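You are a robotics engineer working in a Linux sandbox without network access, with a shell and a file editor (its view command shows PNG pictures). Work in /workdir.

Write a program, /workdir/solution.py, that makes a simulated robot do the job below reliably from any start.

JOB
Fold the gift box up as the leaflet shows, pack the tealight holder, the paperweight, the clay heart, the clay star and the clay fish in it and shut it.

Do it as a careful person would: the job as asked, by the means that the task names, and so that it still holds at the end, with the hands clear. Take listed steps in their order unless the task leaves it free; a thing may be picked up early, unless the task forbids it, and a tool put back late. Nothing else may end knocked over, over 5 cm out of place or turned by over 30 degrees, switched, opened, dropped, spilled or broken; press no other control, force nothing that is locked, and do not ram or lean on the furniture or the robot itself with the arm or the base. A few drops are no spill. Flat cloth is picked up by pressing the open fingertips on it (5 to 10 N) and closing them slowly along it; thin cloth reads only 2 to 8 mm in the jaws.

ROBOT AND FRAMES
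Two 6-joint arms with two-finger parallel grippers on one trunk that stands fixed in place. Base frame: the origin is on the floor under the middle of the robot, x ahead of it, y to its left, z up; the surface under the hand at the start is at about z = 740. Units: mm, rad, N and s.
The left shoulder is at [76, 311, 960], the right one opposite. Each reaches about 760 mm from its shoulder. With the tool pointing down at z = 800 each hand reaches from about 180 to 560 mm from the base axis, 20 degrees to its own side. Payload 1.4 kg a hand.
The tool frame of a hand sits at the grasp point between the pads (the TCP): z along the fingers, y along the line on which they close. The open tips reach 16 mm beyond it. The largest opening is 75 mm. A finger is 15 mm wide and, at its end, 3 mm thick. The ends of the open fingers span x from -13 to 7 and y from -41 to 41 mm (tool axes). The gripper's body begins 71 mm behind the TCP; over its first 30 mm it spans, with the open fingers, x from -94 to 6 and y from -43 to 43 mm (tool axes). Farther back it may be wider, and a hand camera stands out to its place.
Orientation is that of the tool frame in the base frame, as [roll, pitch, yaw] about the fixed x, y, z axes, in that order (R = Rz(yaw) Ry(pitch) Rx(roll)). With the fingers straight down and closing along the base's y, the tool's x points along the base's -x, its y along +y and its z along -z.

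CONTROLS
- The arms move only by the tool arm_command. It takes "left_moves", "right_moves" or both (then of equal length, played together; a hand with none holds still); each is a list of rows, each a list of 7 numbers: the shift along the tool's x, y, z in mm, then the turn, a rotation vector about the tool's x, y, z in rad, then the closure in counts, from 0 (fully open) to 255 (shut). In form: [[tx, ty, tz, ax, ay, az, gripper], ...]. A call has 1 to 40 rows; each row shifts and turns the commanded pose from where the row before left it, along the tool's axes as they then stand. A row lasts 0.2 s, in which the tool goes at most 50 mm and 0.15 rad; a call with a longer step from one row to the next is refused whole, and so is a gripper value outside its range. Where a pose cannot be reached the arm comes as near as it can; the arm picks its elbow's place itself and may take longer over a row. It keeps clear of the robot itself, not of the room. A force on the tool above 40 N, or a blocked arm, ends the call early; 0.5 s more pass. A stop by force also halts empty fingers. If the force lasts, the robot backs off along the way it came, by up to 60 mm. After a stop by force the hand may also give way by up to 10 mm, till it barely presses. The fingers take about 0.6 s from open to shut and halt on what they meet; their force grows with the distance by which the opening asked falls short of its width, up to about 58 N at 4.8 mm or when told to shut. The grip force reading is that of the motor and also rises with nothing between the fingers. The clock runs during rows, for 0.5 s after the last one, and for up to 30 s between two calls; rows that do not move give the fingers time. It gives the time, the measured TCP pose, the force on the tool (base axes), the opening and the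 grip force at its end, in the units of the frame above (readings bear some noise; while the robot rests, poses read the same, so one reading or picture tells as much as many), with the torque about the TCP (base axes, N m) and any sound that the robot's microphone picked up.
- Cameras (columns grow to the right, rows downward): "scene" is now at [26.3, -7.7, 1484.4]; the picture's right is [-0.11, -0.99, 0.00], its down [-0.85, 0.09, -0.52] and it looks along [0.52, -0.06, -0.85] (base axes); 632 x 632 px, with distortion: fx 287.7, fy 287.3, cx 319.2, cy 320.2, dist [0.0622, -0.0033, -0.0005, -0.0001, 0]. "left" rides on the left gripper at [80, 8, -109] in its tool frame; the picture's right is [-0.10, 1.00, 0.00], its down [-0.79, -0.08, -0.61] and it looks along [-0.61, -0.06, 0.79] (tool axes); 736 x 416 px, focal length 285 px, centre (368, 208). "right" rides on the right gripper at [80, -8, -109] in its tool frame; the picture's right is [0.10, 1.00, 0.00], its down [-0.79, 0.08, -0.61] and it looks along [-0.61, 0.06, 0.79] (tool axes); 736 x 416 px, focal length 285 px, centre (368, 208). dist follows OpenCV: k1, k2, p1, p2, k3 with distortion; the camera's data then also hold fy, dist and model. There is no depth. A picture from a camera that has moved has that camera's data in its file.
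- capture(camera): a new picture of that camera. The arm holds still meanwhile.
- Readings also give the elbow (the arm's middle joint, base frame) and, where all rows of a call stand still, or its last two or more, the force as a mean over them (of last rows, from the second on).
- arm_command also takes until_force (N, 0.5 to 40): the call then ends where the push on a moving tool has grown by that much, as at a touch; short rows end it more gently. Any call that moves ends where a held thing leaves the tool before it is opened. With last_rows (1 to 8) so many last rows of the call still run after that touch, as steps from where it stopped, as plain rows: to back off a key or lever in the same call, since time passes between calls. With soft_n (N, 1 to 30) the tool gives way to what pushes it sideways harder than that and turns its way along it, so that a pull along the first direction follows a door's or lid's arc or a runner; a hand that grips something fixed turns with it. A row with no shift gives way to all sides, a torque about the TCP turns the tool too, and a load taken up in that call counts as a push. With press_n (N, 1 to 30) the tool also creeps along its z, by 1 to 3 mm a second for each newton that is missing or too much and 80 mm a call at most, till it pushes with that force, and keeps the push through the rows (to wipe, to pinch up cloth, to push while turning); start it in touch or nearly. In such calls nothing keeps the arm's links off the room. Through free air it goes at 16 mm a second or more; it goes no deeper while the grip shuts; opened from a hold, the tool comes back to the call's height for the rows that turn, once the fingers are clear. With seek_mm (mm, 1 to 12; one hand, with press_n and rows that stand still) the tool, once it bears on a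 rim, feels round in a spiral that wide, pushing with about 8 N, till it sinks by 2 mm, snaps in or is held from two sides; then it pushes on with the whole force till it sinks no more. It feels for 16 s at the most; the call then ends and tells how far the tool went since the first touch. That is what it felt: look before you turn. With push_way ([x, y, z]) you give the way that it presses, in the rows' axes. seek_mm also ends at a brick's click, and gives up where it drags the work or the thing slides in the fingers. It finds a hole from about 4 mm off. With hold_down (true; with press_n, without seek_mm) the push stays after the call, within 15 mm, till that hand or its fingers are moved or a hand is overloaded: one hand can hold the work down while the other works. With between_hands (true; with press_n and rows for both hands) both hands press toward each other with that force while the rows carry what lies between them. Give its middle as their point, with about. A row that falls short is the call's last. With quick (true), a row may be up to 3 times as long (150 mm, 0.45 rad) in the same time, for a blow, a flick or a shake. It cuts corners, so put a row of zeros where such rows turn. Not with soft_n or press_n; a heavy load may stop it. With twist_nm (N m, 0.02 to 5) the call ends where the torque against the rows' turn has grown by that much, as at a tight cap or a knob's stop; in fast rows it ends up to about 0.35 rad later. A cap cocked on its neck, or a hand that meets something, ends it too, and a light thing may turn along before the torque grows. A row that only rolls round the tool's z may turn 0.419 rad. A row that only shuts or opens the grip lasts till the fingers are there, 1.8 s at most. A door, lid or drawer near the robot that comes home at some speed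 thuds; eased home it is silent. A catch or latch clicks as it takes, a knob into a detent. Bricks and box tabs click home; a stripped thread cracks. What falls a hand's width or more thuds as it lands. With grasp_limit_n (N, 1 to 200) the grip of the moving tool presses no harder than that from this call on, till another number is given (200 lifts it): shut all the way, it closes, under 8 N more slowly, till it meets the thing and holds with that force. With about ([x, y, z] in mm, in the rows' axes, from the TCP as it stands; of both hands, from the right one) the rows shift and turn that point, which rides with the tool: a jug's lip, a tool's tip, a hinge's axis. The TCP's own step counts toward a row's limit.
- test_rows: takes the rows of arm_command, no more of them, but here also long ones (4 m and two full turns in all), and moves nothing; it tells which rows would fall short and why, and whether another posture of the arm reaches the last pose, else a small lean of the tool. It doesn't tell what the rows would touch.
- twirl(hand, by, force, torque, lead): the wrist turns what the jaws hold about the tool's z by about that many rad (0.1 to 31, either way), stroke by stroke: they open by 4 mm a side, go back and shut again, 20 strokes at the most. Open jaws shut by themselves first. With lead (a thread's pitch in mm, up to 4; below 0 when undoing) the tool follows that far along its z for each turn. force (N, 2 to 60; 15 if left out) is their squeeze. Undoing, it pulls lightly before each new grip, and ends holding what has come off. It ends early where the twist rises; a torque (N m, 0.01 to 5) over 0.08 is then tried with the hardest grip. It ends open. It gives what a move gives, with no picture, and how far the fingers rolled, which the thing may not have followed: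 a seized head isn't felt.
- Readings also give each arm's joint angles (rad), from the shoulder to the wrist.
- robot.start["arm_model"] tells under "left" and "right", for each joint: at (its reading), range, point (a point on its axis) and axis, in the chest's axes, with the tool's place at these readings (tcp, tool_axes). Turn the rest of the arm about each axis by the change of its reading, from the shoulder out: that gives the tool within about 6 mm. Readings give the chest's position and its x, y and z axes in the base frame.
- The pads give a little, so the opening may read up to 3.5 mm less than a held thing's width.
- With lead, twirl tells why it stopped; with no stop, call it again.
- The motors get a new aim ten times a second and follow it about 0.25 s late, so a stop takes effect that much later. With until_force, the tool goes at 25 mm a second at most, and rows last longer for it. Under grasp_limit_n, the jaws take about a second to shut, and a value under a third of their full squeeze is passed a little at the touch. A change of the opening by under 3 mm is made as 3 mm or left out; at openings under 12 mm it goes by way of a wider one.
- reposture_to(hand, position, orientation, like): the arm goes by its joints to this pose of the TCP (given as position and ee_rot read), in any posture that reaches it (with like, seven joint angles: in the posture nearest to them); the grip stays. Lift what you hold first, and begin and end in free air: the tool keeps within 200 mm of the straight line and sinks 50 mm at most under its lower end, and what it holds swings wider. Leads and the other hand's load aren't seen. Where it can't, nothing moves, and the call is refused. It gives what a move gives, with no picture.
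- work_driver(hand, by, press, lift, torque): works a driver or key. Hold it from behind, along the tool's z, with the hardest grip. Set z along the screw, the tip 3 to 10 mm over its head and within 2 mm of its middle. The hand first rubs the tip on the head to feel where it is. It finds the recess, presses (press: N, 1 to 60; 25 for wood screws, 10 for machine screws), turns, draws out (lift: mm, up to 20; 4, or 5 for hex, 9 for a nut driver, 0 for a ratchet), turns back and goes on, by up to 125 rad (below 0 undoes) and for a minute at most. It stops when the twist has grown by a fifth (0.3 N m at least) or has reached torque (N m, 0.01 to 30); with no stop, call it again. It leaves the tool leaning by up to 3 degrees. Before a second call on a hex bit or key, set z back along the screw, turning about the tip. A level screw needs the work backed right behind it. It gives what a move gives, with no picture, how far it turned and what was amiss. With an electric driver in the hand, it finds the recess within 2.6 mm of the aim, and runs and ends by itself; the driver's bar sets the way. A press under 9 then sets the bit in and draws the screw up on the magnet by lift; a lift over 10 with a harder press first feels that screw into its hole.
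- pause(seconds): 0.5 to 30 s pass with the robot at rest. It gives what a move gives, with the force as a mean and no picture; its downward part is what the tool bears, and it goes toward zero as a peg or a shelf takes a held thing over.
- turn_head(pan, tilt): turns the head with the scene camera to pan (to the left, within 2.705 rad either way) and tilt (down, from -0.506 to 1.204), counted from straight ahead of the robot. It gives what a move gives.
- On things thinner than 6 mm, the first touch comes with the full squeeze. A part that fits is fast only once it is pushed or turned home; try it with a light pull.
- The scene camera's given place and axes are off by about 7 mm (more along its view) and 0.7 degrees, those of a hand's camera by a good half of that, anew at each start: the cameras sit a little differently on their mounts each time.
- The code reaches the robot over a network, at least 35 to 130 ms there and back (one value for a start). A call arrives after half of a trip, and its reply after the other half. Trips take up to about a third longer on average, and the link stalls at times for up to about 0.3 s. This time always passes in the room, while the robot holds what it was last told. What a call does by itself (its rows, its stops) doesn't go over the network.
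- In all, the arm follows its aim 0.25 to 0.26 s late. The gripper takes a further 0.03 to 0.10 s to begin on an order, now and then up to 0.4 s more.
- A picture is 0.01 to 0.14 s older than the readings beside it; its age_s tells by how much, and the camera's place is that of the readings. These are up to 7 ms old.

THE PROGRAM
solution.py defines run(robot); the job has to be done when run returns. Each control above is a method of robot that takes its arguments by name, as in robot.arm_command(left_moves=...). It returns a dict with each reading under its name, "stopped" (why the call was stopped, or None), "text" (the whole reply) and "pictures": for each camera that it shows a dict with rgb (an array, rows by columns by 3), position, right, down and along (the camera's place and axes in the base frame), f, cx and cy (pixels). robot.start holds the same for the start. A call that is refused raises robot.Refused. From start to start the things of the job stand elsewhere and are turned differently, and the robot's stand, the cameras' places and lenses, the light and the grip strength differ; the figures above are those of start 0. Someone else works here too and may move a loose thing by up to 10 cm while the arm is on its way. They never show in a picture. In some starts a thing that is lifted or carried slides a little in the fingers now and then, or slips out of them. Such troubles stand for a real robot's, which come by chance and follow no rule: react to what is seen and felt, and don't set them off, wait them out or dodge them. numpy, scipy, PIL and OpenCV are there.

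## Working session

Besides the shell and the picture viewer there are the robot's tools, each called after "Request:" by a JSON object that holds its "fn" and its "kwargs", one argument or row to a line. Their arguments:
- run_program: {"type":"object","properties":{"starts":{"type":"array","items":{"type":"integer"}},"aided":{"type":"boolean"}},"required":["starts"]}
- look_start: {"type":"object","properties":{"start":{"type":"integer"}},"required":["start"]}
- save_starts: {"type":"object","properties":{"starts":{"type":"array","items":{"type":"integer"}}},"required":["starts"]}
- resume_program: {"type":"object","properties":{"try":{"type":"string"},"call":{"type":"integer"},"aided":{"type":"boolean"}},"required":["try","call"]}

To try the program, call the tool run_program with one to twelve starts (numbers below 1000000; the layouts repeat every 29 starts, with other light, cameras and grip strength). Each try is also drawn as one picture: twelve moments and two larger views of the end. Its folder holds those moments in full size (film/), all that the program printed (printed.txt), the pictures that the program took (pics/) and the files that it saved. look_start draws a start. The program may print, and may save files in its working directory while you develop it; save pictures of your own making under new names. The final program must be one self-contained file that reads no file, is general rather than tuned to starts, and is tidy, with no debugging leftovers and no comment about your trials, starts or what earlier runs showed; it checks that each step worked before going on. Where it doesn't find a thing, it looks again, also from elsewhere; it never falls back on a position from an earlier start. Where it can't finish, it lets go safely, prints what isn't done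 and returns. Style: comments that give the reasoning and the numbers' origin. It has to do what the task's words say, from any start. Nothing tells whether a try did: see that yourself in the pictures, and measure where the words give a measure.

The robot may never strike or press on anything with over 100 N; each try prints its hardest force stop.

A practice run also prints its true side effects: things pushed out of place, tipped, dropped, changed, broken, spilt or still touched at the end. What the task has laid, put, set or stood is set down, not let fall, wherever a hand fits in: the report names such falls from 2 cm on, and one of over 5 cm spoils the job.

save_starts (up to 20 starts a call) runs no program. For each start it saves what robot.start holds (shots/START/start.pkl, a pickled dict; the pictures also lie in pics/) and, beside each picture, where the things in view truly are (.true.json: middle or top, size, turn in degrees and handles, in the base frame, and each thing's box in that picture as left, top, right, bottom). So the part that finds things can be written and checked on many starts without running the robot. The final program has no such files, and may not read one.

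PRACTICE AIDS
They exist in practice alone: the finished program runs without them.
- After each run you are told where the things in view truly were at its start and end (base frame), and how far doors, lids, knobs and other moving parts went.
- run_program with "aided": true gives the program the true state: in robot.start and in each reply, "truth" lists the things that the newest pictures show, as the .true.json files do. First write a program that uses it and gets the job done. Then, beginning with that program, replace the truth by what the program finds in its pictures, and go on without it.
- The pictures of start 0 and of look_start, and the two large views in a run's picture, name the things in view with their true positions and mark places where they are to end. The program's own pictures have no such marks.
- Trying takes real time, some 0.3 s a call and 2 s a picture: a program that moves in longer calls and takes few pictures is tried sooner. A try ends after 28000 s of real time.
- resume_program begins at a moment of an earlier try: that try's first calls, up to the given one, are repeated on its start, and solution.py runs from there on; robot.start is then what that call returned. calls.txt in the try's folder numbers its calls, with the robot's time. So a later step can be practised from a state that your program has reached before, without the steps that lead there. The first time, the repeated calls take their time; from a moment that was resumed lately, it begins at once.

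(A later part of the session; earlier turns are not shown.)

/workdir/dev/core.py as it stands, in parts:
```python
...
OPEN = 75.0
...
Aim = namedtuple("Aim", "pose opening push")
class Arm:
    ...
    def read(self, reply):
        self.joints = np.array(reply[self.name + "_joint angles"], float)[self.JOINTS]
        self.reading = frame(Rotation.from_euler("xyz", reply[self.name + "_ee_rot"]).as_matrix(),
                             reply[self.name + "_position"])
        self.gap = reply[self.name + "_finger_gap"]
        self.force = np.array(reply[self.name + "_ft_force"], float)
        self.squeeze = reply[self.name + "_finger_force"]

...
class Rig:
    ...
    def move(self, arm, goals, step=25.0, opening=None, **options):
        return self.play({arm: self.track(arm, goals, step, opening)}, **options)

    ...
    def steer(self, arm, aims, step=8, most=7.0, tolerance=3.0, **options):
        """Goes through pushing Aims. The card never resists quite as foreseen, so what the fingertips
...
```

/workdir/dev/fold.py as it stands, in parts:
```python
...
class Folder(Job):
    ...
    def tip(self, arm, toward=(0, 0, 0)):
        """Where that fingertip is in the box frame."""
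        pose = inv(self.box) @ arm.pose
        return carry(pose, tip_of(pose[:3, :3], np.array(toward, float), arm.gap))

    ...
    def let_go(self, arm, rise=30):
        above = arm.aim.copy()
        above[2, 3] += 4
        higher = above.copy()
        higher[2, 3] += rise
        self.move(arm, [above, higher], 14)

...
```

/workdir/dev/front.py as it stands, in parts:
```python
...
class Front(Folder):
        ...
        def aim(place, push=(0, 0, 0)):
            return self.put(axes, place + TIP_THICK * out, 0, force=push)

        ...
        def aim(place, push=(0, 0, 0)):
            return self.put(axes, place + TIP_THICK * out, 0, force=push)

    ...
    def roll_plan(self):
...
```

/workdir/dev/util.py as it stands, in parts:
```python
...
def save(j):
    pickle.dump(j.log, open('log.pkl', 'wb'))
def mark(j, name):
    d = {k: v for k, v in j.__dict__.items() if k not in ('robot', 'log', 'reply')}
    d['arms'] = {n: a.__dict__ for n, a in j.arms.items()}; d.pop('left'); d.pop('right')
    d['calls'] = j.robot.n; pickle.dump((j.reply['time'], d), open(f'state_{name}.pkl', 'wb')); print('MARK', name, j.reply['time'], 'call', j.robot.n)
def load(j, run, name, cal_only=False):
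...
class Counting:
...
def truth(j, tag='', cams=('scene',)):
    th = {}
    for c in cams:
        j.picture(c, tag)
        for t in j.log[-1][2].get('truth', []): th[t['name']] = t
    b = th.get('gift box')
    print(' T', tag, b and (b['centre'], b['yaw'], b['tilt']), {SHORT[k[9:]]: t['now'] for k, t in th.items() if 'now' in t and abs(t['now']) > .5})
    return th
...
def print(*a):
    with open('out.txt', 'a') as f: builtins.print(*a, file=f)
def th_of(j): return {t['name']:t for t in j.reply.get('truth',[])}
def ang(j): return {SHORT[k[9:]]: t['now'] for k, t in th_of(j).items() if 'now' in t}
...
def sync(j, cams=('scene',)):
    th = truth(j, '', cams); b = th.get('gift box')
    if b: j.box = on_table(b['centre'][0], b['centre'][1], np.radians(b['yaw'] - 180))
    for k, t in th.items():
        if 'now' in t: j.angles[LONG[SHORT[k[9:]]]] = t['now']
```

```bash
cd /workdir && cat dev/job0.py dev/fold.py dev/front.py dev/util.py
```

```text
class Job(Rig):
    def __init__(self, robot):
        super().__init__(robot)
        self.box = on_table(0, 0, 0)
        self.angles = dict.fromkeys(PANELS, 0.0)

    def card_balls(self):
        balls = raised_balls(self.angles)
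        return np.c_[carry(self.box, balls[:, :3]), balls[:, 3]]

    def route(self, arm, goal, opening):
        """Rows to a pose by way of the joints, which never meet a limit so. The shoulder lifts the hand
        over the things on the table (20 mm high) and over the card that stands."""
        first, last, card = arm.aim_joints, arm.solve(goal)[0], self.card_balls()
        path = np.linspace(first, last, int(np.abs(last - first).max() / .1) + 2)

        def lifted(joints, lift):
            return np.clip(joints + [0, -lift, 0, lift, 0, 0], *(arm.limits + [.03, -.03]).T)

        def clear(joints):
            balls = arm.balls(joints, max(opening, arm.opening))
            return (balls[:, 2] - balls[:, 3]).min() > TABLE + 35 and apart(balls, card) > 18

        lifts = maximum_filter1d([next((lift for lift in np.arange(0, .7, .035) if clear(lifted(joints, lift))), .7)
                                  for joints in path], 5)
        poses = [arm.true_pose(lifted(joints, lift)) for joints, lift in zip(path, lifts)]
        still = np.zeros(6)
        return self.track(arm, [Aim(poses[0], arm.opening, still)] + [Aim(pose, opening, still) for pose in poses[1:] + [goal]], 35)

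    def travel(self, arm, goal):
        """Takes a hand through free air to an Aim."""
        return self.play({arm: self.route(arm, goal.pose, goal.opening)})

    def park(self, *arms):
        """Takes hands up and out to the sides, clear of the box and of the scene camera's view."""
        self.play({arm: self.route(arm, frame(stance(180 + 30 * arm.side), [290, 500 * arm.side, TABLE + 200]), arm.opening)
                   for arm in arms})

    def survey(self):
        self.park(self.left, self.right)
        for pan, tilt in ((0, 1.0), (0, .85), (.25, 1.0), (-.25, 1.0)):
            self.take(self.robot.turn_head(pan=pan, tilt=tilt))
            found = find_blank(View(self.picture("scene")))
            if found:
                self.box, self.scene_camera = found
                return
        raise Trouble("the flat blank is not in sight")

    def viewpoints(self, arm):
        """Poses over the blank that differ as much as they can in the joints, in the order of a short tour."""
        s, poses, joints = arm.side, [], []
        for facing in np.arange(180 - 120, 180 + 121, 30):
            for lean_x, lean_y in ((0, 0), (-25, 0), (0, 30 * s), (-20, 25 * s), (10, 15 * s), (-10, -15 * s)):
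                for target, height in (((-30, 60 * s - 40), 110), ((30, 130 * s - 70), 90), ((20, -30), 140)):
                    axes = self.box[:3, :3] @ stance(facing, lean_x, lean_y)
                    # The target lies a little beyond the fingertips in the picture.
                    sight, camera = axes @ [-.42, 0, .91], axes @ arm.given_mount[:3, 3]
                    spot = carry(self.box, [*target, 0])
                    pose = frame(axes, spot + sight * (height + camera[2]) / sight[2] - camera)
                    if sight[2] < -.6 and pose[0, 3] > 250 and carry(pose, [-94, 0, -70])[0] < self.box[0, 3] + 150 \
                            and arm.room(pose) > .2:
                        poses.append(pose)
                        joints.append(arm.solve(pose)[0])
        joints = np.array(joints) * [2, 2, 1.5, 1.5, 2, .8]
        chosen = [int(np.linalg.norm(joints - joints.mean(0), axis=1).argmin())]
        while len(chosen) < 10:
            chosen.append(int(np.linalg.norm(joints[:, None] - joints[chosen], axis=2).min(1).argmax()))
        tour = [chosen.pop(0)]
        while chosen:
            tour.append(chosen.pop(int(np.linalg.norm(joints[chosen] - joints[tour[-1]], axis=1).argmin())))
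        return [poses[i] for i in tour]

    def calibrate(self, arm):
        """The readings are off by degrees, but the blank's outline tells the hand camera's true pose."""
        sightings, views = [], []
        self.grip(arm, OPEN)
        for pose in self.viewpoints(arm):
            self.travel(arm, Aim(pose, OPEN, None))
            view = View(self.picture(arm.name))
            guess = inv(self.box) @ arm.pose @ arm.mount
            camera, weight, count, scatter = search_outline(view, guess, 9 if len(sightings) < 1 else 4.5)
            print(arm.name, count, round(scatter, 2), (camera[:3, 3] - guess[:3, 3]).round(1))  # DEV
            views.append(view)
            if count >= 70 and scatter < .35:
                sightings.append(Sighting(arm, self.box @ camera, weight))
                fit_arm(arm, sightings)
        misses = fit_arm(arm, sightings, views[0], finger_edges(views, arm.given_mount, OPEN))
        print(misses.round(1), np.degrees(arm.fix[:6]).round(1), arm.fix[6:9].round(1), arm.fix[12:15].round(1))  # DEV
        self.park(arm)


def tip_of(axes, toward, opening):
    """The lowest corner (tool axes) of the fingertip that lies toward that direction."""
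    x = np.interp(axes[2, 0], [-.05, .05], [TIP_FRONT, TIP_BACK])
    return np.array([x, np.sign(axes[:, 1] @ toward) * opening / 2, TIP_Z])


class Folder(Job):
    def put(self, axes, place, opening, toward=(0, 0, 0), force=(0, 0, 0), closing=None):
        """The Aim that has one fingertip at a place, pushing with a force (all in the box frame)."""
        tip = axes @ tip_of(axes, np.array(toward, float), opening)
        push = np.r_[self.box[:3, :3] @ force, self.box[:3, :3] @ np.cross(tip, force)]
        return Aim(self.box @ frame(axes, place - tip), opening if closing is None else closing, push)

    def tip(self, arm, toward=(0, 0, 0)):
        """Where that fingertip is in the box frame."""
        pose = inv(self.box) @ arm.pose
        return carry(pose, tip_of(pose[:3, :3], np.array(toward, float), arm.gap))

    def brace(self, arm, spots, worker, plan, force=26):
        """Presses the card down at one of the spots, in the stance that leaves the other arm's plan most room."""
        swept, joints = [], None
        for aim in plan:
            joints = worker.solve(aim.pose, joints)[0]
            swept.append(worker.balls(joints, aim.opening))
        swept, card = np.vstack(swept), self.card_balls()
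        options = []
        for spot in spots:
            for facing in (-60, -30, 0, 30, 60):
                for lean_x, lean_y in ((0, 10), (0, 25), (0, 35), (-18, 20), (18, 20), (-15, 33)):
                    axes = stance(180 + facing, lean_x, lean_y * arm.side)
                    aim = self.put(axes, np.r_[spot, CARD], 0, force=-force * UP)
                    joints = arm.solve(aim.pose)[0]
                    wound = joints + arm.wind_up(joints, aim.push)
                    balls = arm.balls(joints, 0)
                    scores = (apart(balls, swept), apart(arm.balls(wound, 0), swept), 3 * apart(balls, card),
                              150 * arm.room(aim.pose, joints), 3 * (balls[2:, 2] - balls[2:, 3] - TABLE + 10).min())
                    options.append((min(*scores, 45) - 25 * np.abs(wound - joints)[3:].sum(), spot, axes, (facing, lean_x, lean_y, np.round(scores))))
        score, spot, axes, note = max(options, key=lambda option: option[0])
        print("brace", round(score), spot, note)  # DEV
        place = np.r_[spot, CARD]
        self.travel(arm, self.put(axes, place + 10 * UP, 0))
        self.move(arm, [self.put(axes, place, 0), self.put(axes, place, 0, force=-force * UP)], 9)

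    def let_go(self, arm, rise=30):
        above = arm.aim.copy()
        above[2, 3] += 4
        higher = above.copy()
        higher[2, 3] += rise
        self.move(arm, [above, higher], 14)

    def pinch(self, arm, hinge, out, length, axes, inset=5, top=22):
        """Lifts a flat panel's edge: one finger stands by the crease, the other nips the edge, and the hand tips."""
        spindle, anchor = np.cross(out, UP), hinge * [1, 1, 0] - inset * out + CARD * UP

        def aim(tilt, opening, press=0, rise=0, closing=None):
            return self.put(turn(np.radians(tilt) * spindle) @ axes, anchor + rise * UP, opening, -out, -press * UP, closing)

        nip = length + inset
        wide, level = nip + 8, -3
        self.travel(arm, aim(level, wide, rise=10))
        good = 0
        for _ in range(5):
            self.move(arm, [aim(level, wide), aim(level, wide, 26)], 9)
            self.play({arm: [aim(level, max(g, nip), 26, closing=g) for g in (nip + 4, nip, nip - 4, *[nip - 14] * 4)]}, grasp_limit_n=14)
            held = arm.gap
            print("pinch", held - length, arm.squeeze, self.tip(arm, -out), self.tip(arm, out), arm.force)  # DEV
            self.play({arm: [aim(tilt, nip, 26, closing=nip - 14) for tilt in np.arange(level, top, 1.5)]})
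            print(arm.gap - length, arm.squeeze, arm.force); tr(self)  # DEV
            good += 2 * (arm.squeeze > 3)
            self.take(self.robot.pause(seconds=4)); tr(self); print(arm.gap - length, arm.squeeze)
            self.play({arm: [aim(top, wide, 24)] * 2 + [aim(tilt, wide, 20) for tilt in np.linspace(top, level, 6)]})
            self.move(arm, [aim(level, wide), aim(level, wide, rise=5)], 12); tr(self, "rest")
            if good == 2:
                break
        self.let_go(arm)

    def arc(self, hinge, out, length, axes, rest, angle, stiffness=.11):
        """Aims that fold a raised panel on to an angle, with the flat inner face of one finger."""
        def aim(x, z, opening, push=(0, 0, 0)):
            return self.put(axes, hinge + x * out + z * UP, opening, out, push)

        lift, fold, radius = [aim(length + 7, 45, OPEN), aim(length + 7, 0, OPEN), aim(length, 0, OPEN, -3 * out)], [], length - 12
        bite = length * np.sin(np.radians(rest))
        for a in np.arange(rest, 42, 5):
            c, s = np.cos(np.radians(a)), np.sin(np.radians(a))
            lift.append(aim(length * c, length * s - bite, OPEN, -7 * out))
        for a in np.r_[np.arange(54, angle - 5, 14), angle]:
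            c, s = np.cos(np.radians(a)), np.sin(np.radians(a))
            force, opening = stiffness * (.4 * a + 7) + 2.5, np.interp(a, [40, 80], [OPEN, 34])
            if a < 90:
                fold.append(aim(length * c + s, length * s - 11, opening, force * (.5 * c * UP - out)))
            else:
                fold.append(aim(radius * c + s, radius * s - c, opening, force * (c * UP - s * out)))
        return lift, fold, [aim(-12, length - 8, 34), aim(14, length - 5, 34), aim(14, length + 25, 34)]

    def push_over(self, arm, lift, fold, leave, dwell=5):
        self.move(arm, lift[1:], 10); tr(self)
        miss = self.follow(arm, fold, 13)
        self.move(arm, fold[-1]._replace(push=fold[-1].push * 11 / np.linalg.norm(fold[-1].push[:3])), 5); tr(self)
        self.take(self.robot.pause(seconds=dwell)); tr(self)
        self.move(arm, leave, 14); tr(self)

    def ear_plan(self, arm, ear, angle):
        """Aims that take an ear flat between the jaws and roll it about its crease. Of the two ways round
        that the hand can take it, the one that keeps the joints farther from their limits is chosen."""
        panel, rest = PANELS[ear], self.angles[PANELS[ear].parent]
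        upright = panel_pose(ear, {ear: 0, panel.parent: 90})[:3, :3]

        def aim(a, opening, rise=0, side=85, twist=None):
            pose = panel_pose(ear, {ear: a, panel.parent: side})
            axes = panel_pose(ear, {ear: a if twist is None else twist, panel.parent: 85})[:3, :3] @ upright.T @ grip
            tip = carry(pose, panel.hinge + 38 * panel.out + 2 * PANELS[panel.parent].out) + rise * UP
            return Aim(self.box @ frame(axes, tip - axes @ [1, 0, TIP_Z]), opening, np.zeros(6))

        plans, start = [], self.angles[ear]
        for facing, lean in ((0, 22), (0, 10), (180, 0), (180, -15)):
            grip = stance(90 * panel.out[1] + facing, 0, lean * panel.out[1])
            for ahead in (0, 15, 30):
                take = [aim(start, 50, 45, rest, start + ahead), aim(start, 50, 0, rest, start + ahead),
                        aim(start, 25, 0, (rest + 85) / 2, start + ahead), aim(start + ahead, 0)]
                roll = [aim(a, 0) for a in np.linspace(start + ahead, angle, 15)]
                leave = [aim(a, 0) for a in np.linspace(angle, 90, 5)] + [aim(88, 30), aim(88, 30, 0, rest), aim(88, 30, 45, rest)]
                room = min(arm.room(a.pose) for a in (take[0], roll[0], roll[7], roll[-1]))
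                plans.append((min(room, .45) - .003 * ahead, (facing, lean, ahead), take, roll, leave))
        best = max(plans, key=lambda plan: plan[0])
        print(ear, best[:2])  # DEV
        if best[0] < .02:
            raise Trouble(f"the {ear} is out of reach")
        return best[2:]

    def fold_ear(self, arm, holder, spots, ear, angle):
        take, roll, leave = self.ear_plan(arm, ear, angle)
        self.travel(arm, take[0])
        self.brace(holder, spots, arm, take + roll, 22)
        self.move(arm, take[1:] + take[-1:] * 4, 12, grasp_limit_n=30); tr(self); print(arm.gap)
        self.move(arm, roll, 10); tr(self)
        self.take(self.robot.pause(seconds=5))
        self.move(arm, leave, 12); tr(self)
        self.let_go(holder)
        self.park(holder)

    def drag(self, goal, spots):
        """Slides the blank to a pose, each hand pressing a fingertip on its spot."""
        start, stances = self.box, {}
        for arm in spots:
            stances[arm] = stance(180 - 20 * arm.side, 0, 15 * arm.side)
            self.travel(arm, self.put(stances[arm], np.r_[spots[arm], CARD + 10], 0))

        def aims(press, pulls):
            return {arm: self.put(stances[arm], np.r_[spots[arm], CARD], 0, force=pulls[arm] @ self.box[:3, :3] - press * UP) for arm in spots}

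        still = dict.fromkeys(spots, np.zeros(3))
        self.play({arm: self.track(arm, [aims(0, still)[arm], aims(12, still)[arm]], 9) for arm in spots})
        ways = {arm: carry(goal, np.r_[spots[arm], 0]) - carry(start, np.r_[spots[arm], 0]) for arm in spots}
        count = int(max(np.linalg.norm(way) for way in ways.values()) / 7) + 1
        pulls, tracks = {arm: unit(way) * min(5, np.linalg.norm(way) / 3) for arm, way in ways.items()}, {arm: [] for arm in spots}
        for i in range(count + 1):
            self.box = between(start, goal, i / count)
            for arm, aim in aims(12, pulls).items():
                tracks[arm].append(aim)
        self.play(tracks); tr(self)
        for _ in range(4):
            misses = {arm: (arm.aim[:3, 3] - arm.pose[:3, 3]) * [1, 1, 0] for arm in spots}
            print(list(misses.values()))
            if max(np.linalg.norm(miss) for miss in misses.values()) < 5:
                break
            pulls = {arm: .3 * miss + unit(miss) * min(6, np.linalg.norm(miss)) for arm, miss in misses.items()}
            self.play({arm: self.track(arm, aim, 7) for arm, aim in aims(12, pulls).items()}); tr(self)
        self.play({arm: self.track(arm, aims(10, still)[arm], 9) for arm in spots})
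        for arm in spots:
            self.let_go(arm)
        self.park(*spots)


def face(name, angle, reach, along):
    """A point of a panel's underside at that fold, `reach` from its crease and `along` it; the way that
    the panel extends; and the way into it. The inner wall shares its fold with the wall top."""
    panel, angles = PANELS[name], dict.fromkeys(PANELS, 0)
    angles.update({"top": angle - min(angle / 2, 10), "inner": min(angle / 2, 10)} if name == "inner" else {name: angle})
    pose = panel_pose(name, angles)
    point = panel.hinge * [1, 1, 0] + reach * panel.out + along * np.abs(np.cross(panel.out, UP))
    return carry(pose, point), pose[:3, :3] @ panel.out, pose[:3, 2]


def length_of(name):
    panel = PANELS[name]
    return ((panel.corners - panel.hinge) @ panel.out).max()


MOMENT = 190.0       # N mm that a crease takes once it has given; a fresh one takes 240


class Front(Folder):
    def prise_plan(self, name, along, axes, top=36):
        """Aims that catch a flat panel's edge with the shut fingertips, lift it by friction and let it go."""
        out, length = PANELS[name].out, length_of(name)

        def aim(place, push=(0, 0, 0)):
            return self.put(axes, place + TIP_THICK * out, 0, force=push)

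        edge = face(name, 0, length, along)[0]
        catch = [aim(edge + 9 * out + 25 * UP), aim(edge + 9 * out), aim(edge + 9 * out, -6 * UP), aim(edge, -2 * out - 6 * UP),
                 aim(edge, -8 * out - 6 * UP), aim(edge, -8 * out - 2 * UP)]
        lift = []
        for angle in np.linspace(4, top, 7):
            point, onward, inward = face(name, angle, length, along)
            lift.append(aim(point + inward, -7.5 * onward + min(1, angle / 18) * MOMENT / length * inward))
        return catch, lift, [aim(point + 8 * out), aim(edge + 10 * out + point * UP)]

    def arc_plan(self, name, along, axes, rest, angle):
        out, length = PANELS[name].out, length_of(name)

        def aim(place, push=(0, 0, 0)):
            return self.put(axes, place + TIP_THICK * out, 0, force=push)

        slope = np.degrees(np.arcsin(-axes[:, 2] @ out)) - 9
        up_finger = np.sin(np.radians(slope)) * out + np.cos(np.radians(slope)) * UP
        into = np.sin(np.radians(slope)) * UP - np.cos(np.radians(slope)) * out
        edge = face(name, rest, length, along)[0]
        foot = edge - edge[2] * up_finger
        under, fold = [aim(foot + 12 * out + 30 * UP), aim(foot + 12 * out), aim(foot + 12 * out, -4 * UP),
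                       aim(foot, -2 * out - 4 * UP), aim(foot, -6 * out - 4 * UP), aim(foot, -5 * out)], []
        for a in np.linspace(rest + 10, angle, int((angle - rest) / 15) + 1):
            bite = np.interp(a + slope, [40, 75], [edge[2], 15])
            if a < 90 - slope:
                point, onward, inward = face(name, a, length, along)
                fold.append(aim(point - bite * up_finger, MOMENT / length * inward - np.interp(a + slope, [30, 70], [5, 0]) * onward))
            else:
                point, _, inward = face(name, a, length - bite, along)
                fold.append(aim(point, MOMENT / (length - bite) * inward))
        leave = [aim(face(name, a, length - 15, along)[0]) for a in np.linspace(angle, .45 * angle, 4)]
        return under, fold, leave + [aim(face(name, .45 * angle, length + 25, along)[0] + 5 * out)]

    def hoist_plan(self):
        """Aims that take the standing inner wall flat between the jaws and hoist the front wall by it."""
        def aim(front, slope, opening, rise=0, push=(0, 0, 0)):
            pose = panel_pose("inner", {"front": front, "top": slope - front - 10, "inner": 10})
            axes = stance(180, 0, 90 - slope)
            tip = carry(pose, [-6, INNER_EDGE - 24, CARD / 2]) + rise * UP
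            return Aim(self.box @ frame(axes, tip - axes @ [1, 0, TIP_Z]), opening, np.r_[self.box[:3, :3] @ push, 0, 0, 0])

        take = [aim(0, 90, 60, 40), aim(0, 90, 60), aim(0, 90, 30)] + [aim(0, 90, 0)] * 4
        hoist = [aim(a, 90 + .6 * a, 0, 0, 3.5 * face("front", a, 0, 0)[2]) for a in np.linspace(8, 46, 5)]
        return take, hoist, [aim(25, 115, 0), aim(25, 115, 40), aim(25, 115, 40), aim(25, 115, 40, 40)]

    def roll_plan(self):
        out = PANELS["front"].out

        def aim(y, z, lean, opening, push=(0, 0, 0), press=0):
            axes = stance(180, 0, lean)
            aim = self.put(axes, np.array([-6, y, z]), opening, out, push)
            return aim._replace(push=aim.push + self.put(axes, 0, opening, -out, -press * UP).push)

        finger = np.array([0, np.sin(np.radians(28)), np.cos(np.radians(28))])
        rise = []
        for angle in (30, 45, 62, 76, 88):
            point, onward, inward = face("front", angle, 51 if angle < 62 else 35, 0)
            point = point - (angle < 62) * 16 * finger
            rise.append(aim(point[1], point[2], 28, OPEN, np.interp(angle, [30, 55], [60, 170]) / (51 if angle < 62 else 35) * inward))
        under = [aim(165, 70, 28, OPEN), aim(148, 7, 28, OPEN)]
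        roll = [aim(89.5, 36, lean, opening, [0, -push, 0], press) for lean, opening, push, press in (
            (40, OPEN, 4, 0), (40, 48, 4, 0), (30, 48, 3.5, 1), (21, 48, 2, 4), (11, 43, 1, 5.5), (2, 38, 1.5, 5), (0, 28, 3, 3), (0, 19, 4, 1), (0, 10, 4, 0))]
        return under, rise, roll

    def fold_panel(self, name, arm, along, upright, leaning, holder, spots, angle, top=40, dwell=5):
        catch, lift, drop = self.prise_plan(name, along, upright, top)
        under, fold, leave = self.arc_plan(name, along, leaning, 10, angle)
        self.travel(arm, catch[0])
        self.brace(holder, spots, arm, catch + lift + fold)
        self.move(arm, catch, 8)
        self.move(arm, lift, 3); tr(self, "lift")
        self.move(arm, drop, 10); tr(self, "rest")
        self.move(arm, under, 9)
        self.steer(arm, fold, most=3.5); tr(self, "fold")
        self.take(self.robot.pause(seconds=dwell))
        self.move(arm, leave, 14); tr(self, "left")
        self.let_go(holder)


import pickle, glob, os
np.set_printoptions(precision=1, suppress=True, linewidth=170)
def save(j):
    pickle.dump(j.log, open('log.pkl', 'wb'))
def mark(j, name):
    d = {k: v for k, v in j.__dict__.items() if k not in ('robot', 'log', 'reply')}
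    d['arms'] = {n: a.__dict__ for n, a in j.arms.items()}; d.pop('left'); d.pop('right')
    d['calls'] = j.robot.n; pickle.dump((j.reply['time'], d), open(f'state_{name}.pkl', 'wb')); print('MARK', name, j.reply['time'], 'call', j.robot.n)
def load(j, run, name, cal_only=False):
    t, d = pickle.load(open(glob.glob(f'/workdir/runs/{run}*/state_{name}.pkl')[0], 'rb'))
    for n, a in d.pop('arms').items():
        if cal_only:
            A = j.arms[n]; q = A.solve(A.aim)[0]
            for k in ('at', 'points', 'axes', 'tool', 'fix'): setattr(A, k, a[k])
            A.aim = A.pose
        else: j.arms[n].__dict__.update(a)
    j.__dict__.update(d); j.robot.n = d.get('calls', 47); j.fails = 0
class Counting:
    def __init__(s, robot): s.r = robot; s.n = 0; s.start = robot.start; s.Refused = robot.Refused
    def __getattr__(s, k):
        f = getattr(s.r, k)
        def g(*a, **kw):
            s.n += 1; return f(*a, **kw)
        return g
SHORT = {'right side': 'ns', 'left side': 'fs', 'right front ear': 'nfe', 'left front ear': 'ffe', 'right back ear': 'nbe', 'left back ear': 'fbe', 'front wall': 'fw', 'wall top': 'top', 'inner wall': 'iw', 'back wall': 'bw', 'lid': 'lid', 'lid flap': 'flap', 'right lid wing': 'nw', 'left lid wing': 'fwg'}
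def truth(j, tag='', cams=('scene',)):
    th = {}
    for c in cams:
        j.picture(c, tag)
        for t in j.log[-1][2].get('truth', []): th[t['name']] = t
    b = th.get('gift box')
    print(' T', tag, b and (b['centre'], b['yaw'], b['tilt']), {SHORT[k[9:]]: t['now'] for k, t in th.items() if 'now' in t and abs(t['now']) > .5})
    return th
def show(j, arm, tag='', pt=(0, 0, TIP_Z)):
    B = inv(j.box); pt = np.array(pt, float)
    print('  ', tag, arm.name[0], 'aim', carry(B @ arm.aim, pt), 'is', carry(B @ arm.pose, pt), 'rot', np.degrees(turn_of(B @ arm.pose @ inv(B @ arm.aim))), 'F', B[:3, :3] @ arm.force, 'gap', arm.gap)
def at(j, axes, where, pt=(0, 0, TIP_Z), F=None, gap=None):
    P = j.box @ frame(axes, np.array(where, float) - axes @ np.array(pt, float))
    if F is None and gap is None: return P
    F = j.box[:3, :3] @ np.array((0, 0, 0) if F is None else F, float)
    return Aim(P, gap, np.r_[F, np.cross(P[:3, :3] @ np.array(pt, float), F)])
import builtins
def print(*a):
    with open('out.txt', 'a') as f: builtins.print(*a, file=f)
def th_of(j): return {t['name']:t for t in j.reply.get('truth',[])}
def ang(j): return {SHORT[k[9:]]: t['now'] for k, t in th_of(j).items() if 'now' in t}
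def tr(j,tag=''):
    b=th_of(j).get('gift box')
    print(' t',tag,j.reply['time'],b and (b['centre'], b['yaw'], b['tilt']), {k:v for k,v in ang(j).items() if abs(v) > .3})
def rebox(j):
    b=th_of(j)['gift box'];j.box=on_table(b['centre'][0],b['centre'][1],np.radians(b['yaw']-180))
LONG = dict(ns='near side', fs='far side', nfe='near front ear', ffe='far front ear', nbe='near back ear', fbe='far back ear', fw='front', top='top', iw='inner', bw='back', lid='lid', flap='flap', nw='near wing', fwg='far wing')
def sync(j, cams=('scene',)):
    th = truth(j, '', cams); b = th.get('gift box')
    if b: j.box = on_table(b['centre'][0], b['centre'][1], np.radians(b['yaw'] - 180))
    for k, t in th.items():
        if 'now' in t: j.angles[LONG[SHORT[k[9:]]]] = t['now']
```

```bash
cd /workdir && cat dev/see.py dev/e15.py dev/e16.py dev/e17.py; cat runs/047_start18/out.txt | tail -50
```

```text
# ------------------------------------------------------------------ the box

# Box frame: origin under the middle of the floor, y toward the double front wall,
# x toward the far side. All sizes are measured on the flat blank.
CARD = 2.7
SIDE_X, SIDE_EDGE, EAR_Y, EAR_END = 96.5, 147.6, 83.3, 142.5
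WALL_Y, TOP_Y, INNER_Y, INNER_EDGE = 86.7, 137.7, 144.5, 192.8
LID_END, FLAP_EDGE, WING_X, WING_EDGE = -300.8, -344.2, 92.3, 135.1

HALF_OUTLINE = [
    [(0, INNER_EDGE), (38, INNER_EDGE)], [(40, 195.8), (69, 195.8)], [(71, INNER_EDGE), (91, INNER_EDGE), (93.8, 145)],
    [(99, EAR_END), (135.6, EAR_END), (145.7, 122.4), (145.7, 84)], [(SIDE_EDGE, 83), (SIDE_EDGE, -83)],
    [(145.7, -84), (145.7, -122.4), (135.6, -EAR_END), (104, -EAR_END)],
    [(109.9, -152), (124, -170), (WING_EDGE, -191.6), (WING_EDGE, -278), (92.7, -294.9)],
    [(87.3, -302), (75.7, FLAP_EDGE), (0, FLAP_EDGE)], [(36, 77.1), (73, 77.1), (73, 81.5), (36, 81.5), (36, 77.1)]]


def blank_outline():
    """Points every 4 mm along the flat blank's outline and slots, with their outward normals."""
    points, normals = [], []
    for line in HALF_OUTLINE:
        for a, b in zip(np.array(line[:-1], float), np.array(line[1:], float)):
            length = np.linalg.norm(b - a)
            along, count = (b - a) / length, int((length - 3) // 4)
            for i in range(count):
                x, y = a + along * (2 + (i + .5) / count * (length - 4))
                points += [(x, y, CARD), (-x, y, CARD)]
                normals += [(-along[1], along[0], 0), (along[1], along[0], 0)]
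    return np.array(points), np.array(normals)


OUTLINE, OUTWARD = blank_outline()

# A panel: what it hangs on, the middle of its crease, the way it extends when flat, and its corners.
Panel = namedtuple("Panel", "parent hinge out corners")


def panel_table():
    def strip(parent, y, half, end, end_half):
        return Panel(parent, (0, y), (0, np.sign(y)), [(-half, y), (half, y), (end_half, end), (-end_half, end)])

    panels = {"front": strip("floor", WALL_Y, 96, TOP_Y, 96), "top": strip("front", TOP_Y, 96, INNER_Y, 94),
              "inner": strip("top", INNER_Y, 93.8, INNER_EDGE, 91), "back": strip("floor", -WALL_Y, 96, -TOP_Y, 96),
              "lid": strip("back", -TOP_Y, WING_X, LID_END, WING_X), "flap": strip("lid", LID_END, 87.3, FLAP_EDGE, 75.7)}
    for name, sx in (("far", 1), ("near", -1)):
        panels[name + " side"] = Panel("floor", (sx * SIDE_X, 0), (sx, 0), np.array(
            [(SIDE_X, -EAR_Y), (SIDE_EDGE, -EAR_Y), (SIDE_EDGE, EAR_Y), (SIDE_X, EAR_Y)]) * [sx, 1])
        panels[name + " wing"] = Panel("lid", (sx * WING_X, -235), (sx, 0), np.array(
            [(WING_X, -142), (109.9, -152), (124, -170), (WING_EDGE, -191.6), (WING_EDGE, -278), (WING_X, -295)]) * [sx, 1])
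        for end, sy in (("front", 1), ("back", -1)):
            panels[f"{name} {end} ear"] = Panel(name + " side", (sx * 122, sy * EAR_Y), (0, sy), np.array(
                [(99, EAR_Y), (145.7, EAR_Y), (145.7, 122.4), (135.6, EAR_END), (99, EAR_END)]) * [sx, sy])
    panels["floor"] = Panel(None, (0, 0), (0, 0), [(-SIDE_X, -WALL_Y), (SIDE_X, -WALL_Y), (SIDE_X, WALL_Y), (-SIDE_X, WALL_Y)])
    return {name: Panel(parent, np.r_[hinge, CARD / 2], np.r_[out, 0.], np.c_[corners, np.full(len(corners), CARD / 2)])
            for name, (parent, hinge, out, corners) in panels.items()}


PANELS = panel_table()
UP = np.array([0, 0, 1.0])


def panel_pose(name, angles):
    """What the folds (degrees, by panel) do to a panel's points, in the box frame."""
    parent, hinge, out, _ = PANELS[name]
    if parent is None:
        return np.eye(4)
    axes = turn(np.radians(angles[name]) * np.cross(out, UP))
    return panel_pose(parent, angles) @ frame(axes, hinge - axes @ hinge)


def raised_balls(angles):
    """Balls along the rims of the panels that stand off the table."""
    balls = [np.zeros((0, 3))]
    for name, panel in PANELS.items():
        corners = carry(panel_pose(name, angles), panel.corners)
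        balls += [np.linspace(a, b, int(np.linalg.norm(b - a) / 12) + 2) for a, b in zip(corners, np.roll(corners, 1, 0))]
    balls = np.vstack(balls)
    balls = balls[balls[:, 2] > 8]
    return np.c_[balls, np.full(len(balls), 2)]


# ----------------------------------------------------------------- pictures

class View:
    """A picture, its lens, and the pose of its camera (columns: right, down, along)."""

    def __init__(self, picture, camera=None):
        self.picture = picture
        axes = np.column_stack([picture[key] for key in ("right", "down", "along")])
        self.camera = frame(turn(turn_of(axes)), picture["position"]) if camera is None else camera
        self.rgb = cv2.GaussianBlur(picture["rgb"].astype(np.float32), (0, 0), .7)
        red, blue = self.rgb[..., 0], self.rgb[..., 2]
        # Brown card is warm and the blue table cold, whatever the light.
        self.warmth = (red - blue) / (red + blue + 60)
        self.brown = red - .6 * blue

    def pixels(self, points, camera=None):
        camera, lens = self.camera if camera is None else camera, self.picture
        d = (points - camera[:3, 3]) @ camera[:3, :3]
        depth = np.maximum(d[..., 2], 1)
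        x, y = d[..., 0] / depth, d[..., 1] / depth
        if "dist" in lens:
            k1, k2, p1, p2, k3 = lens["dist"]
            r = np.minimum(x * x + y * y, 4)
            grow = 1 + r * (k1 + r * (k2 + r * k3))
            x, y = (x * grow + 2 * p1 * x * y + p2 * (r + 2 * x * x),
                    y * grow + 2 * p2 * x * y + p1 * (r + 2 * y * y))
        return np.stack([lens["f"] * x + lens["cx"], lens.get("fy", lens["f"]) * y + lens["cy"]], -1) - .5

    def normals(self, points, along, outward, camera=None):
        """Pixels of edge points and the edges' outward normals in the picture."""
        at = self.pixels(points, camera)
        tangent = self.pixels(points + along, camera) - at
        normal = unit(np.c_[tangent[:, 1], -tangent[:, 0]] + 1e-9)
        return at, normal * np.where(np.sum(normal * (self.pixels(points + outward, camera) - at), 1) < 0, -1, 1)[:, None]


def sample(image, pixels):
    """The image at these pixels (rows by columns by 2); NaN outside it."""
    pixels = np.clip(pixels, -9, 9999).astype(np.float32)
    return cv2.remap(image, pixels[..., 0], pixels[..., 1], cv2.INTER_LINEAR, borderValue=(np.nan,) * 3)


def peak(values, index):
    """The fraction of a step by which each row's true peak lies beside index."""
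    rows = np.arange(len(index))
    a, b, c = values[rows, index - 1], values[rows, index], values[rows, index + 1]
    return np.clip(.5 * (a - c) / np.minimum(a - 2 * b + c, -1e-6), -1, 1)


def outline_edges(view, camera, reach):
    """Where card meets table within reach (pixels) of the outline, for a camera pose in the box frame."""
    at, normal = view.normals(OUTLINE, np.cross([0, 0, 1], OUTWARD), OUTWARD, camera)
    steps = np.arange(-reach - 3, reach + 3.1, .5)
    line = at[:, None] + normal[:, None] * steps[:, None]
    warmth, brown = sample(view.warmth, line), sample(view.brown, line)
    inside, outside = warmth[:, :-12], np.minimum(warmth[:, 12:], warmth[:, 9:-3])
    slope, steps = np.nan_to_num(brown[:, 4:-8] - brown[:, 8:-4]), steps[6:-6]
    score = slope * (inside > .03) * (outside < 0) * (inside - outside > .13) * (1 - .3 * np.abs(steps) / reach)
    best = np.clip(score.argmax(1), 1, len(steps) - 2)
    return at + normal * (steps[best] + .5 * peak(slope, best))[:, None], normal, score.max(1) > 6


def fit_outline(view, camera, reaches):
    """The camera's pose in the box frame from the flat blank's outline.
    Returns it with its 6 x 6 weight, the number of edge points that agree and their scatter."""
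    scale = np.array([30, 30, 30, .1, .1, .1])
    for reach in reaches:
        edges, normal, found = outline_edges(view, camera, reach)
        if found.sum() < 30:
            return camera, None, 0, 9.0
        fit = least_squares(lambda x: np.r_[np.sum((view.pixels(OUTLINE[found], camera @ small(x)) - edges[found])
                                                   * normal[found], 1), x / scale],
                            np.zeros(6), loss="cauchy", f_scale=max(.5, reach / 6), x_scale=scale, max_nfev=15)
        camera = camera @ small(fit.x)
    good = fit.fun[:-6][np.abs(fit.fun[:-6]) < 1.2]
    return camera, fit.jac.T @ fit.jac, len(good), float(np.sqrt(np.mean(good ** 2))) if len(good) else 9.0


def search_outline(view, camera, degrees):
    """The camera's pose in the box frame when it may be turned by that many degrees from the one given."""
    inside, outside = (np.nan_to_num(cv2.GaussianBlur(m.astype(np.float32), (0, 0), 3))
                       for m in (view.warmth > .06, view.warmth < -.06))
    grid = np.radians(np.arange(-degrees, degrees + .1, 1.5))
    tries = [camera @ frame(turn([a, b, c])) for a in grid for b in grid for c in grid[::2]]
    a, b = (np.array([view.pixels(OUTLINE[::3] + d * OUTWARD[::3], c) for c in tries]) for d in (-7, 7))
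    score = np.nan_to_num(sample(inside, a) * sample(outside, b)).sum(1)
    fits = [fit_outline(view, tries[i], (20, 12, 6, 3, 3)) for i in np.argsort(-score)[:12:3]]
    return max(fits, key=lambda fit: fit[2] / (fit[3] + .15))


def table_map(view, image, xs, ys, z=TABLE):
    """The image laid onto the level z: rows along xs, columns along ys."""
    x, y = np.meshgrid(xs, ys, indexing="ij")
    return sample(image, view.pixels(np.stack([x, y, np.full_like(x, z)], -1)))


def find_blank(view):
    """The flat blank's pose by the scene camera's given pose, and that camera's true pose beside it."""
    cell = 4.0
    xs, ys = np.arange(-200, 1200, cell), np.arange(-800, 900, cell)
    warmth = np.nan_to_num(table_map(view, view.warmth, xs, ys))
    level = np.clip(warmth / .08, -1, 1).astype(np.float32)
    best, half = (-np.inf,), 100
    for yaw in np.radians(np.arange(-180, 180, 3)):
        pattern = np.zeros((2 * half + 1,) * 2, np.float32)
        for offset, value in ((-20, 1), (-7, 1), (7, -1), (20, -1)):
            cells = np.round((OUTLINE + offset * OUTWARD) @ turn([0, 0, yaw]).T / cell).astype(int) + half
            np.add.at(pattern, (cells[:, 0], cells[:, 1]), value)
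        _, score, _, (column, row) = cv2.minMaxLoc(cv2.matchTemplate(level, pattern, cv2.TM_CCORR))
        best = max(best, (score, xs[row + half], ys[column + half], yaw))
    camera, _, count, scatter = fit_outline(view, inv(on_table(*best[1:])) @ view.camera, (8, 5, 3, 3))
    if count < 200 or scatter > .5:
        return None
    seen = view.camera @ inv(camera)
    box = on_table(seen[0, 3], seen[1, 3], yaw_of(seen))
    return box, box @ camera


def finger_outline(gap):
    """Points and directions along both fingertips' outlines, as a hand camera sees them."""
    corners = np.array([(TIP_FRONT, 6.0, -3.5), (TIP_FRONT, TIP_THICK, TIP_Z), (TIP_FRONT, 0, TIP_Z),
                        (TIP_BACK, 0, TIP_Z + .2), (-27.7, 0, -13.4)]) + [0, gap / 2, 0]
    shares = (np.linspace(.05, .9, 14), np.linspace(.3, .7, 5), np.linspace(.2, .8, 6), np.linspace(.1, .8, 12))
    points = np.vstack([a + np.outer(s, b - a) for a, b, s in zip(corners, corners[1:], shares)])
    along = np.vstack([np.tile(unit(b - a), (len(s), 1)) for a, b, s in zip(corners, corners[1:], shares)])
    return np.vstack([points, points * [1, -1, 1]]), np.vstack([along, along * [-1, 1, -1]])


def finger_edges(views, mount, gap):
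    """The fingertips' outlines. They stand still in a hand's pictures, so the median shows them best."""
    grey = np.log(np.median([view.picture["rgb"].mean(2) for view in views], 0) + 10).astype(np.float32)
    points, along = finger_outline(gap)
    at = views[0].pixels(points, mount)
    tangent = views[0].pixels(points + along, mount) - at
    normal = unit(np.c_[-tangent[:, 1], tangent[:, 0]])
    shifts = np.stack(np.meshgrid(*[np.arange(-24, 25.)] * 2), -1).reshape(-1, 1, 2)
    steps = np.arange(-3.5, 3.6, .25)
    for finger in np.split(np.arange(len(points)), 2):
        here, out = at[finger], 1.5 * normal[finger]
        contrast = np.minimum(sample(grey, here + shifts + out) - sample(grey, here + shifts - out), .7)
        here = here + shifts[np.nan_to_num(contrast).sum(1).argmax()]
        light = np.exp(sample(grey, here[:, None] + normal[finger][:, None] * steps[:, None]))
        rise = light[:, 4:] - light[:, :-4]
        weight = np.maximum(rise - .5 * rise.max(1, keepdims=True), 0) + 1e-9
        at[finger] = here + normal[finger] * (weight @ steps[2:-2] / weight.sum(1))[:, None]
    return points, at, normal


class Sighting:
    """One true pose of a hand camera, with the readings at that moment."""

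    def __init__(self, arm, camera, weight):
        self.joints, self.torque = arm.joints, arm.gravity(arm.joints)
        self.rounding = inv(arm.chain(arm.joints)[0]) @ arm.reading
        self.camera = camera
        # Edge points err by 0.5 px as they share their errors; the joints' play adds 0.4 mm and 0.1 degrees.
        spread = inv(weight) * .5 ** 2 + np.diag(np.square([.4] * 3 + [.0018] * 3))
        self.whiten = inv(np.linalg.cholesky(spread))

    def miss(self, arm, fix):
        way = inv(self.camera) @ arm.true_pose(self.joints, fix, self.torque) @ self.rounding \
            @ arm.given_mount @ small(fix[12:18])
        return self.whiten @ np.r_[way[:3, 3], turn_of(way)]


def fit_arm(arm, sightings, view=None, fingers=None):
    """Fits the arm's corrections; returns each sighting's miss in standard deviations."""
    def misses(x):
        fix = arm.USUAL + x * arm.SPREAD
        parts = [s.miss(arm, fix) for s in sightings]
        if fingers is not None:
            points, edges, normal = fingers
            parts.append(np.sum((view.pixels(points, arm.given_mount @ small(fix[12:18])) - edges) * normal, 1) / .8)
        # Soft bounds keep one bad picture from spoiling the fit.
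        r = np.concatenate(parts)
        return np.r_[r / (1 + (r / 4) ** 2) ** .25, x]

    fit = least_squares(misses, (arm.fix - arm.USUAL) / arm.SPREAD, max_nfev=20, ftol=1e-4)
    arm.fix = arm.USUAL + fit.x * arm.SPREAD
    arm.aim = arm.true_pose(arm.aim_joints)
    return np.array([np.sqrt(np.mean(s.miss(arm, arm.fix) ** 2)) for s in sightings])
def run(robot):
    j=Front(Counting(robot));L,R=j.left,j.right;load(j,'023','pinched');j.robot.n=76;sync(j,('left',));j.loud=('ns','fs')
    for name,lx,dw in (('near side',-10,5),('far side',5,28)):
        P=PANELS[name];plan=j.arc(P.hinge+[0,20,0],P.out,51,stance(90,lx,22),j.angles[name],143)
        j.travel(L,plan[0][0]);j.nearest=999
        j.brace(R,[(-P.out[0]*x,y) for x in (40,60) for y in (-20,-40)],L,sum(plan,[]));sync(j,('left',))
        j.push_over(L,*plan,dw);j.let_go(R);sync(j,('left',));j.park(R);print('nearest',j.nearest)
    j.park(L);sync(j);mark(j,'sides')
    j.take(j.robot.pause(seconds=30));sync(j)
    save(j)
def run(robot):
    j=Front(Counting(robot));L,R=j.left,j.right;load(j,'041','sides');sync(j);j.angles.update({'far side':87.4,'near side':83,'far front ear':-13})
    for ear in ('near front ear','far front ear'):
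        j.fold_ear(L,R,[(0,-200)],ear,146);sync(j,('left',))
    mark(j,'ears');j.loud=('fw','top','iw')
    def s(tag): print(tag,j.tip(L,(0,1,0)),L.gap,L.squeeze,{k:v for k,v in ang(j).items() if k in j.loud},th_of(j).get('gift box',{}).get('centre'))
    catch,lift,leave=j.prise_plan('inner',0,stance(180,0,2),58)
    under,fold,back=j.arc_plan('inner',0,stance(180,0,26),10,155)
    j.travel(L,catch[0]);j.nearest=999;j.brace(R,[(x,y) for x in(-15,0,15) for y in (106,)],L,catch+lift+fold,20)
    j.move(L,catch,8);s('catch');j.move(L,lift,3);s('lift');j.move(L,leave,10);s('rest')
    assert ang(j)['top']>5
    mark(j,'prised');j.move(L,under,9);s('under')
    j.loud=();j.steer(L,fold);j.loud=('fw','top','iw');truth(j,'folded',('left',));j.take(j.robot.pause(seconds=4))
    j.move(L,back,14);sync(j,('left',));print(j.nearest);assert j.angles['top']>20;j.let_go(R)
    under,rise,roll=j.roll_plan()
    j.travel(L,under[0]);j.brace(R,[(0,-45),(-30,-45)],L,under+rise+roll);sync(j,('left','right'));mark(j,'creased');j.loud+=('ffe','nfe','fs','ns')
    under,rise,roll=j.roll_plan()
    j.move(L,under,10);s('under')
    j.steer(L,rise,most=3.5);truth(j,'risen',('left','right'));mark(j,'risen')
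    j.steer(L,roll,5,most=3.5,grasp_limit_n=40);truth(j,'rolled',('left','right'));mark(j,'rolled')
    j.move(L,[Aim(L.aim,0,L.push)]*5,5);s('shut')
    j.move(L,[Aim(L.aim,30,np.zeros(6))]*3,5);s('open')
    j.let_go(L,60);sync(j,('left','right'))
    save(j)
def run(robot):
    j=Front(Counting(robot));L,R=j.left,j.right;load(j,'045','creased');j.loud=('fw','top','iw')
    def s(tag): print(tag,j.tip(L,(0,1,0)),L.gap,L.squeeze,' '.join(f'{k}={ang(j).get(k)}' for k in j.loud),th_of(j).get('gift box',{}).get('centre'))
    take,hoist,drop=j.hoist_plan()
    j.travel(L,take[0]);j.move(L,take[1:],12,grasp_limit_n=30);s('take')
    j.move(L,hoist,8);s('hoist');j.take(j.robot.pause(seconds=5));j.move(L,drop,12);s('drop')
    under,rise,roll=j.roll_plan()
    j.loud+=('ffe','nfe','fs','ns')
    j.move(L,under,14);s('under');mark(j,'under')
    j.steer(L,rise,most=2.5);truth(j,'risen',('left','right'));mark(j,'risen')
    j.steer(L,roll,5,most=2.5,grasp_limit_n=40);truth(j,'rolled',('left','right'));mark(j,'rolled')
    j.move(L,[Aim(L.aim,0,L.push)]*5,5);s('shut')
    j.move(L,[Aim(L.aim,55,np.zeros(6))]*3,5);s('open')
    j.let_go(L,60);sync(j,('left','right'))
    save(j)
take [ -4.6 144.   31.6] 2.2 31.0 fw=-0.0 top=82.2 iw=9.0 [406.0, 98.0, 741.0]
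hoist [ -4.6 112.6  68.3] 2.2 30.9 fw=45.7 top=63.9 iw=8.0 [406.0, 98.0, 743.0]
drop [ -6.6 141.2  97.1] 40.4 0.0 fw=23.7 top=76.1 iw=10.5 [406.0, 98.0, 741.0]
under [ -3.4 148.6  10.1] 75.0 0.1 fw=23.7 top=76.1 iw=10.5 ffe=85.5 nfe=85.1 fs=85.4 ns=82.7 [406.0, 98.0, 741.0]
MARK under 485.1 call 176
   s [-5.1 90.9 29.2] miss [-1.1 -6.1  1.5] F [ 0.  -0.6  1. ] 75.0 0.0 fw=26.9 top=76.1 iw=10.5 ffe=85.5 nfe=85.1 fs=85.4 ns=82.7 
   s [-5.1 90.9 29.2] miss [-0.7 -5.   0.4] F [-0.1 -1.6  0.9] 75.0 0.2 fw=28.9 top=76.1 iw=10.5 ffe=85.5 nfe=85.1 fs=85.4 ns=82.6 
   s [-5.1 83.1 39.9] miss [-0.5 -1.6  0.2] F [-0.1 -3.7  1.3] 75.0 0.2 fw=47.2 top=76.1 iw=10.5 ffe=85.5 nfe=85.1 fs=85.4 ns=82.6 
   s [-5.1 71.2 49.2] miss [-0.1  4.1 -0.7] F [-0.1 -6.5  1.8] 75.0 0.0 fw=74.0 top=75.8 iw=10.5 ffe=87.3 nfe=87.5 fs=85.0 ns=82.3 
   s [-5.1 63.4 52.6] miss [0.1 2.4 1.8] F [-0.2 -6.1  0.9] 75.0 0.4 fw=85.7 top=71.2 iw=10.5 ffe=91.3 nfe=100.8 fs=85.3 ns=82.8 
   s [-5.1 56.2 53.9] miss [ 0.2 -1.4  3.3] F [-0.2 -5.6  0.6] 75.0 0.6 fw=90.8 top=68.9 iw=10.5 ffe=97.9 nfe=107.0 fs=85.6 ns=83.6 
 T risen ([406.0, 98.0, 741.0], -177.0, 0) {'iw': 10.5, 'top': 68.9, 'fw': 90.8, 'nfe': 107.0, 'ffe': 97.9, 'ns': 83.6, 'nbe': -2.4, 'fs': 85.6, 'fbe': -12.8}
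MARK risen 491.1 call 184
   s [-5.1 60.8 60.1] miss [-0.4 -1.7  2.3] F [ 0. -4.  0.] 75.0 0.2 fw=90.8 top=68.9 iw=10.5 ffe=97.8 nfe=106.9 fs=85.6 ns=83.6 
   s [-5.1 71.1 51.4] miss [-2.6  0.3 -2.6] F [-0.1 -4.1  0.4] 48.1 1.7 fw=90.8 top=68.6 iw=10.5 ffe=97.6 nfe=105.8 fs=85.7 ns=83.8 
   s [-5.1 68.7 48. ] miss [-2.8  0.5 -2.1] F [-0.3 -3.8 -1.1] 48.1 0.9 fw=90.8 top=68.6 iw=10.5 ffe=97.6 nfe=105.8 fs=85.7 ns=83.8 
   s [-5.1 67.1 44.6] miss [-1.9 -0.5  1.7] F [-0.5 -2.3 -4.5] 47.9 0.0 fw=90.7 top=77.6 iw=17.3 ffe=97.1 nfe=105.0 fs=87.5 ns=88.3 
   s [-5.1 68.4 40.1] miss [ 0.2 -1.9  5.1] F [-0.7 -1.3 -5.5] 42.9 0.2 fw=87.5 top=95.1 iw=20.2 ffe=90.0 nfe=91.3 fs=89.7 ns=90.7 
   s [-5.1 70.5 36.7] miss [ 0.6 -1.3  1.8] F [-0.9 -1.7 -3.6] 38.1 1.0 fw=87.9 top=97.5 iw=24.4 ffe=89.7 nfe=89.6 fs=90.1 ns=90.1 
   s [-5.1 75.5 36. ] miss [0.9 0.5 0.8] F [-0.9 -3.3 -1.2] 29.1 7.8 fw=88.6 top=97.8 iw=33.9 ffe=90.1 nfe=90.1 fs=90.3 ns=90.3 
   s [-5.1 80.  36. ] miss [0.5 0.9 0.6] F [-0.8 -4.2  1. ] 20.2 9.9 fw=89.1 top=97.8 iw=50.1 ffe=90.2 nfe=90.2 fs=90.3 ns=90.3 
   s [-5.1 84.5 36. ] miss [0.4 3.4 0.3] F [-0.8 -4.1  2.2] 15.3 31.3 fw=89.3 top=96.8 iw=62.0 ffe=89.9 nfe=89.8 fs=90.3 ns=90.3 
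 T rolled ([408.0, 95.0, 742.0], -178.0, 0) {'top': 96.8, 'iw': 62.0, 'fw': 89.4, 'nfe': 89.8, 'ffe': 89.8, 'ns': 90.3, 'nbe': -2.4, 'fs': 90.3, 'fbe': -12.8}
MARK rolled 503.0 call 195
shut [-5.6 88.7 35.7] 15.3 31.1 fw=89.4 top=96.7 iw=62.2 ffe=89.6 nfe=89.6 fs=90.3 ns=90.2 [408.0, 95.0, 742.0]
open [ -6.  105.2  37.9] 55.4 0.3 fw=83.6 top=83.7 iw=34.0 ffe=89.2 nfe=89.2 fs=89.6 ns=89.6 [408.0, 95.0, 741.0]
 T  ([408.0, 95.0, 741.0], -178.0, 0) {'iw': 31.9, 'top': 78.5, 'ns': 85.3, 'nbe': -2.4, 'fw': 51.3, 'nfe': 85.2, 'ffe': 85.6, 'fs': 87.7, 'fbe': -12.8}
```

```bash
cd /workdir && python - <<'E'
import re
s=open('dev/front.py').read()
a=s.index("        roll = [aim(89.5, 36, lean")
b=s.index("        return under, rise, roll")
s=s[:a]+'''        roll = [aim(89, z, lean, opening, [0, -push, 0], press) for z, lean, opening, push, press in (
            (36, 40, OPEN, 4, 0), (36, 40, 48, 4, 0), (36, 30, 48, 3.5, 1), (36, 21, 48, 2, 4), (36, 11, 44, 1, 5.5), (32, 2, 42, 1.5, 5),
            (25, 0, 37, 2, 4), (18, 0, 29, 3, 3), (14, 0, 20, 3.5, 2), (12, 0, 0, 3.5, 1))]
'''+s[b:]
open('dev/front.py','w').write(s)
E
cat > dev/e18.py <<'E'
def run(robot):
    j=Front(Counting(robot));L,R=j.left,j.right;load(j,'047','risen');j.loud=('fw','top','iw','ffe','nfe','fs','ns')
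    def s(tag): print(tag,j.tip(L,(0,1,0)),L.gap,L.squeeze,' '.join(f'{k}={ang(j).get(k)}' for k in j.loud),th_of(j).get('gift box',{}).get('centre'))
    under,rise,roll=j.roll_plan()
    j.steer(L,roll,5,most=2.5,grasp_limit_n=40);truth(j,'rolled',('left','right'));mark(j,'rolled')
    j.move(L,[Aim(L.aim,0,L.push)]*5,5);s('shut');print(j.reply['text'][-300:])
    j.move(L,[Aim(L.aim,35,np.zeros(6))]*3,5);s('open')
    j.let_go(L,60);sync(j,('left','right'));mark(j,'front')
    save(j)
E
dev/mk.sh core.py see.py job0.py fold.py front.py util.py e18.py
```

```text
(no output)
```

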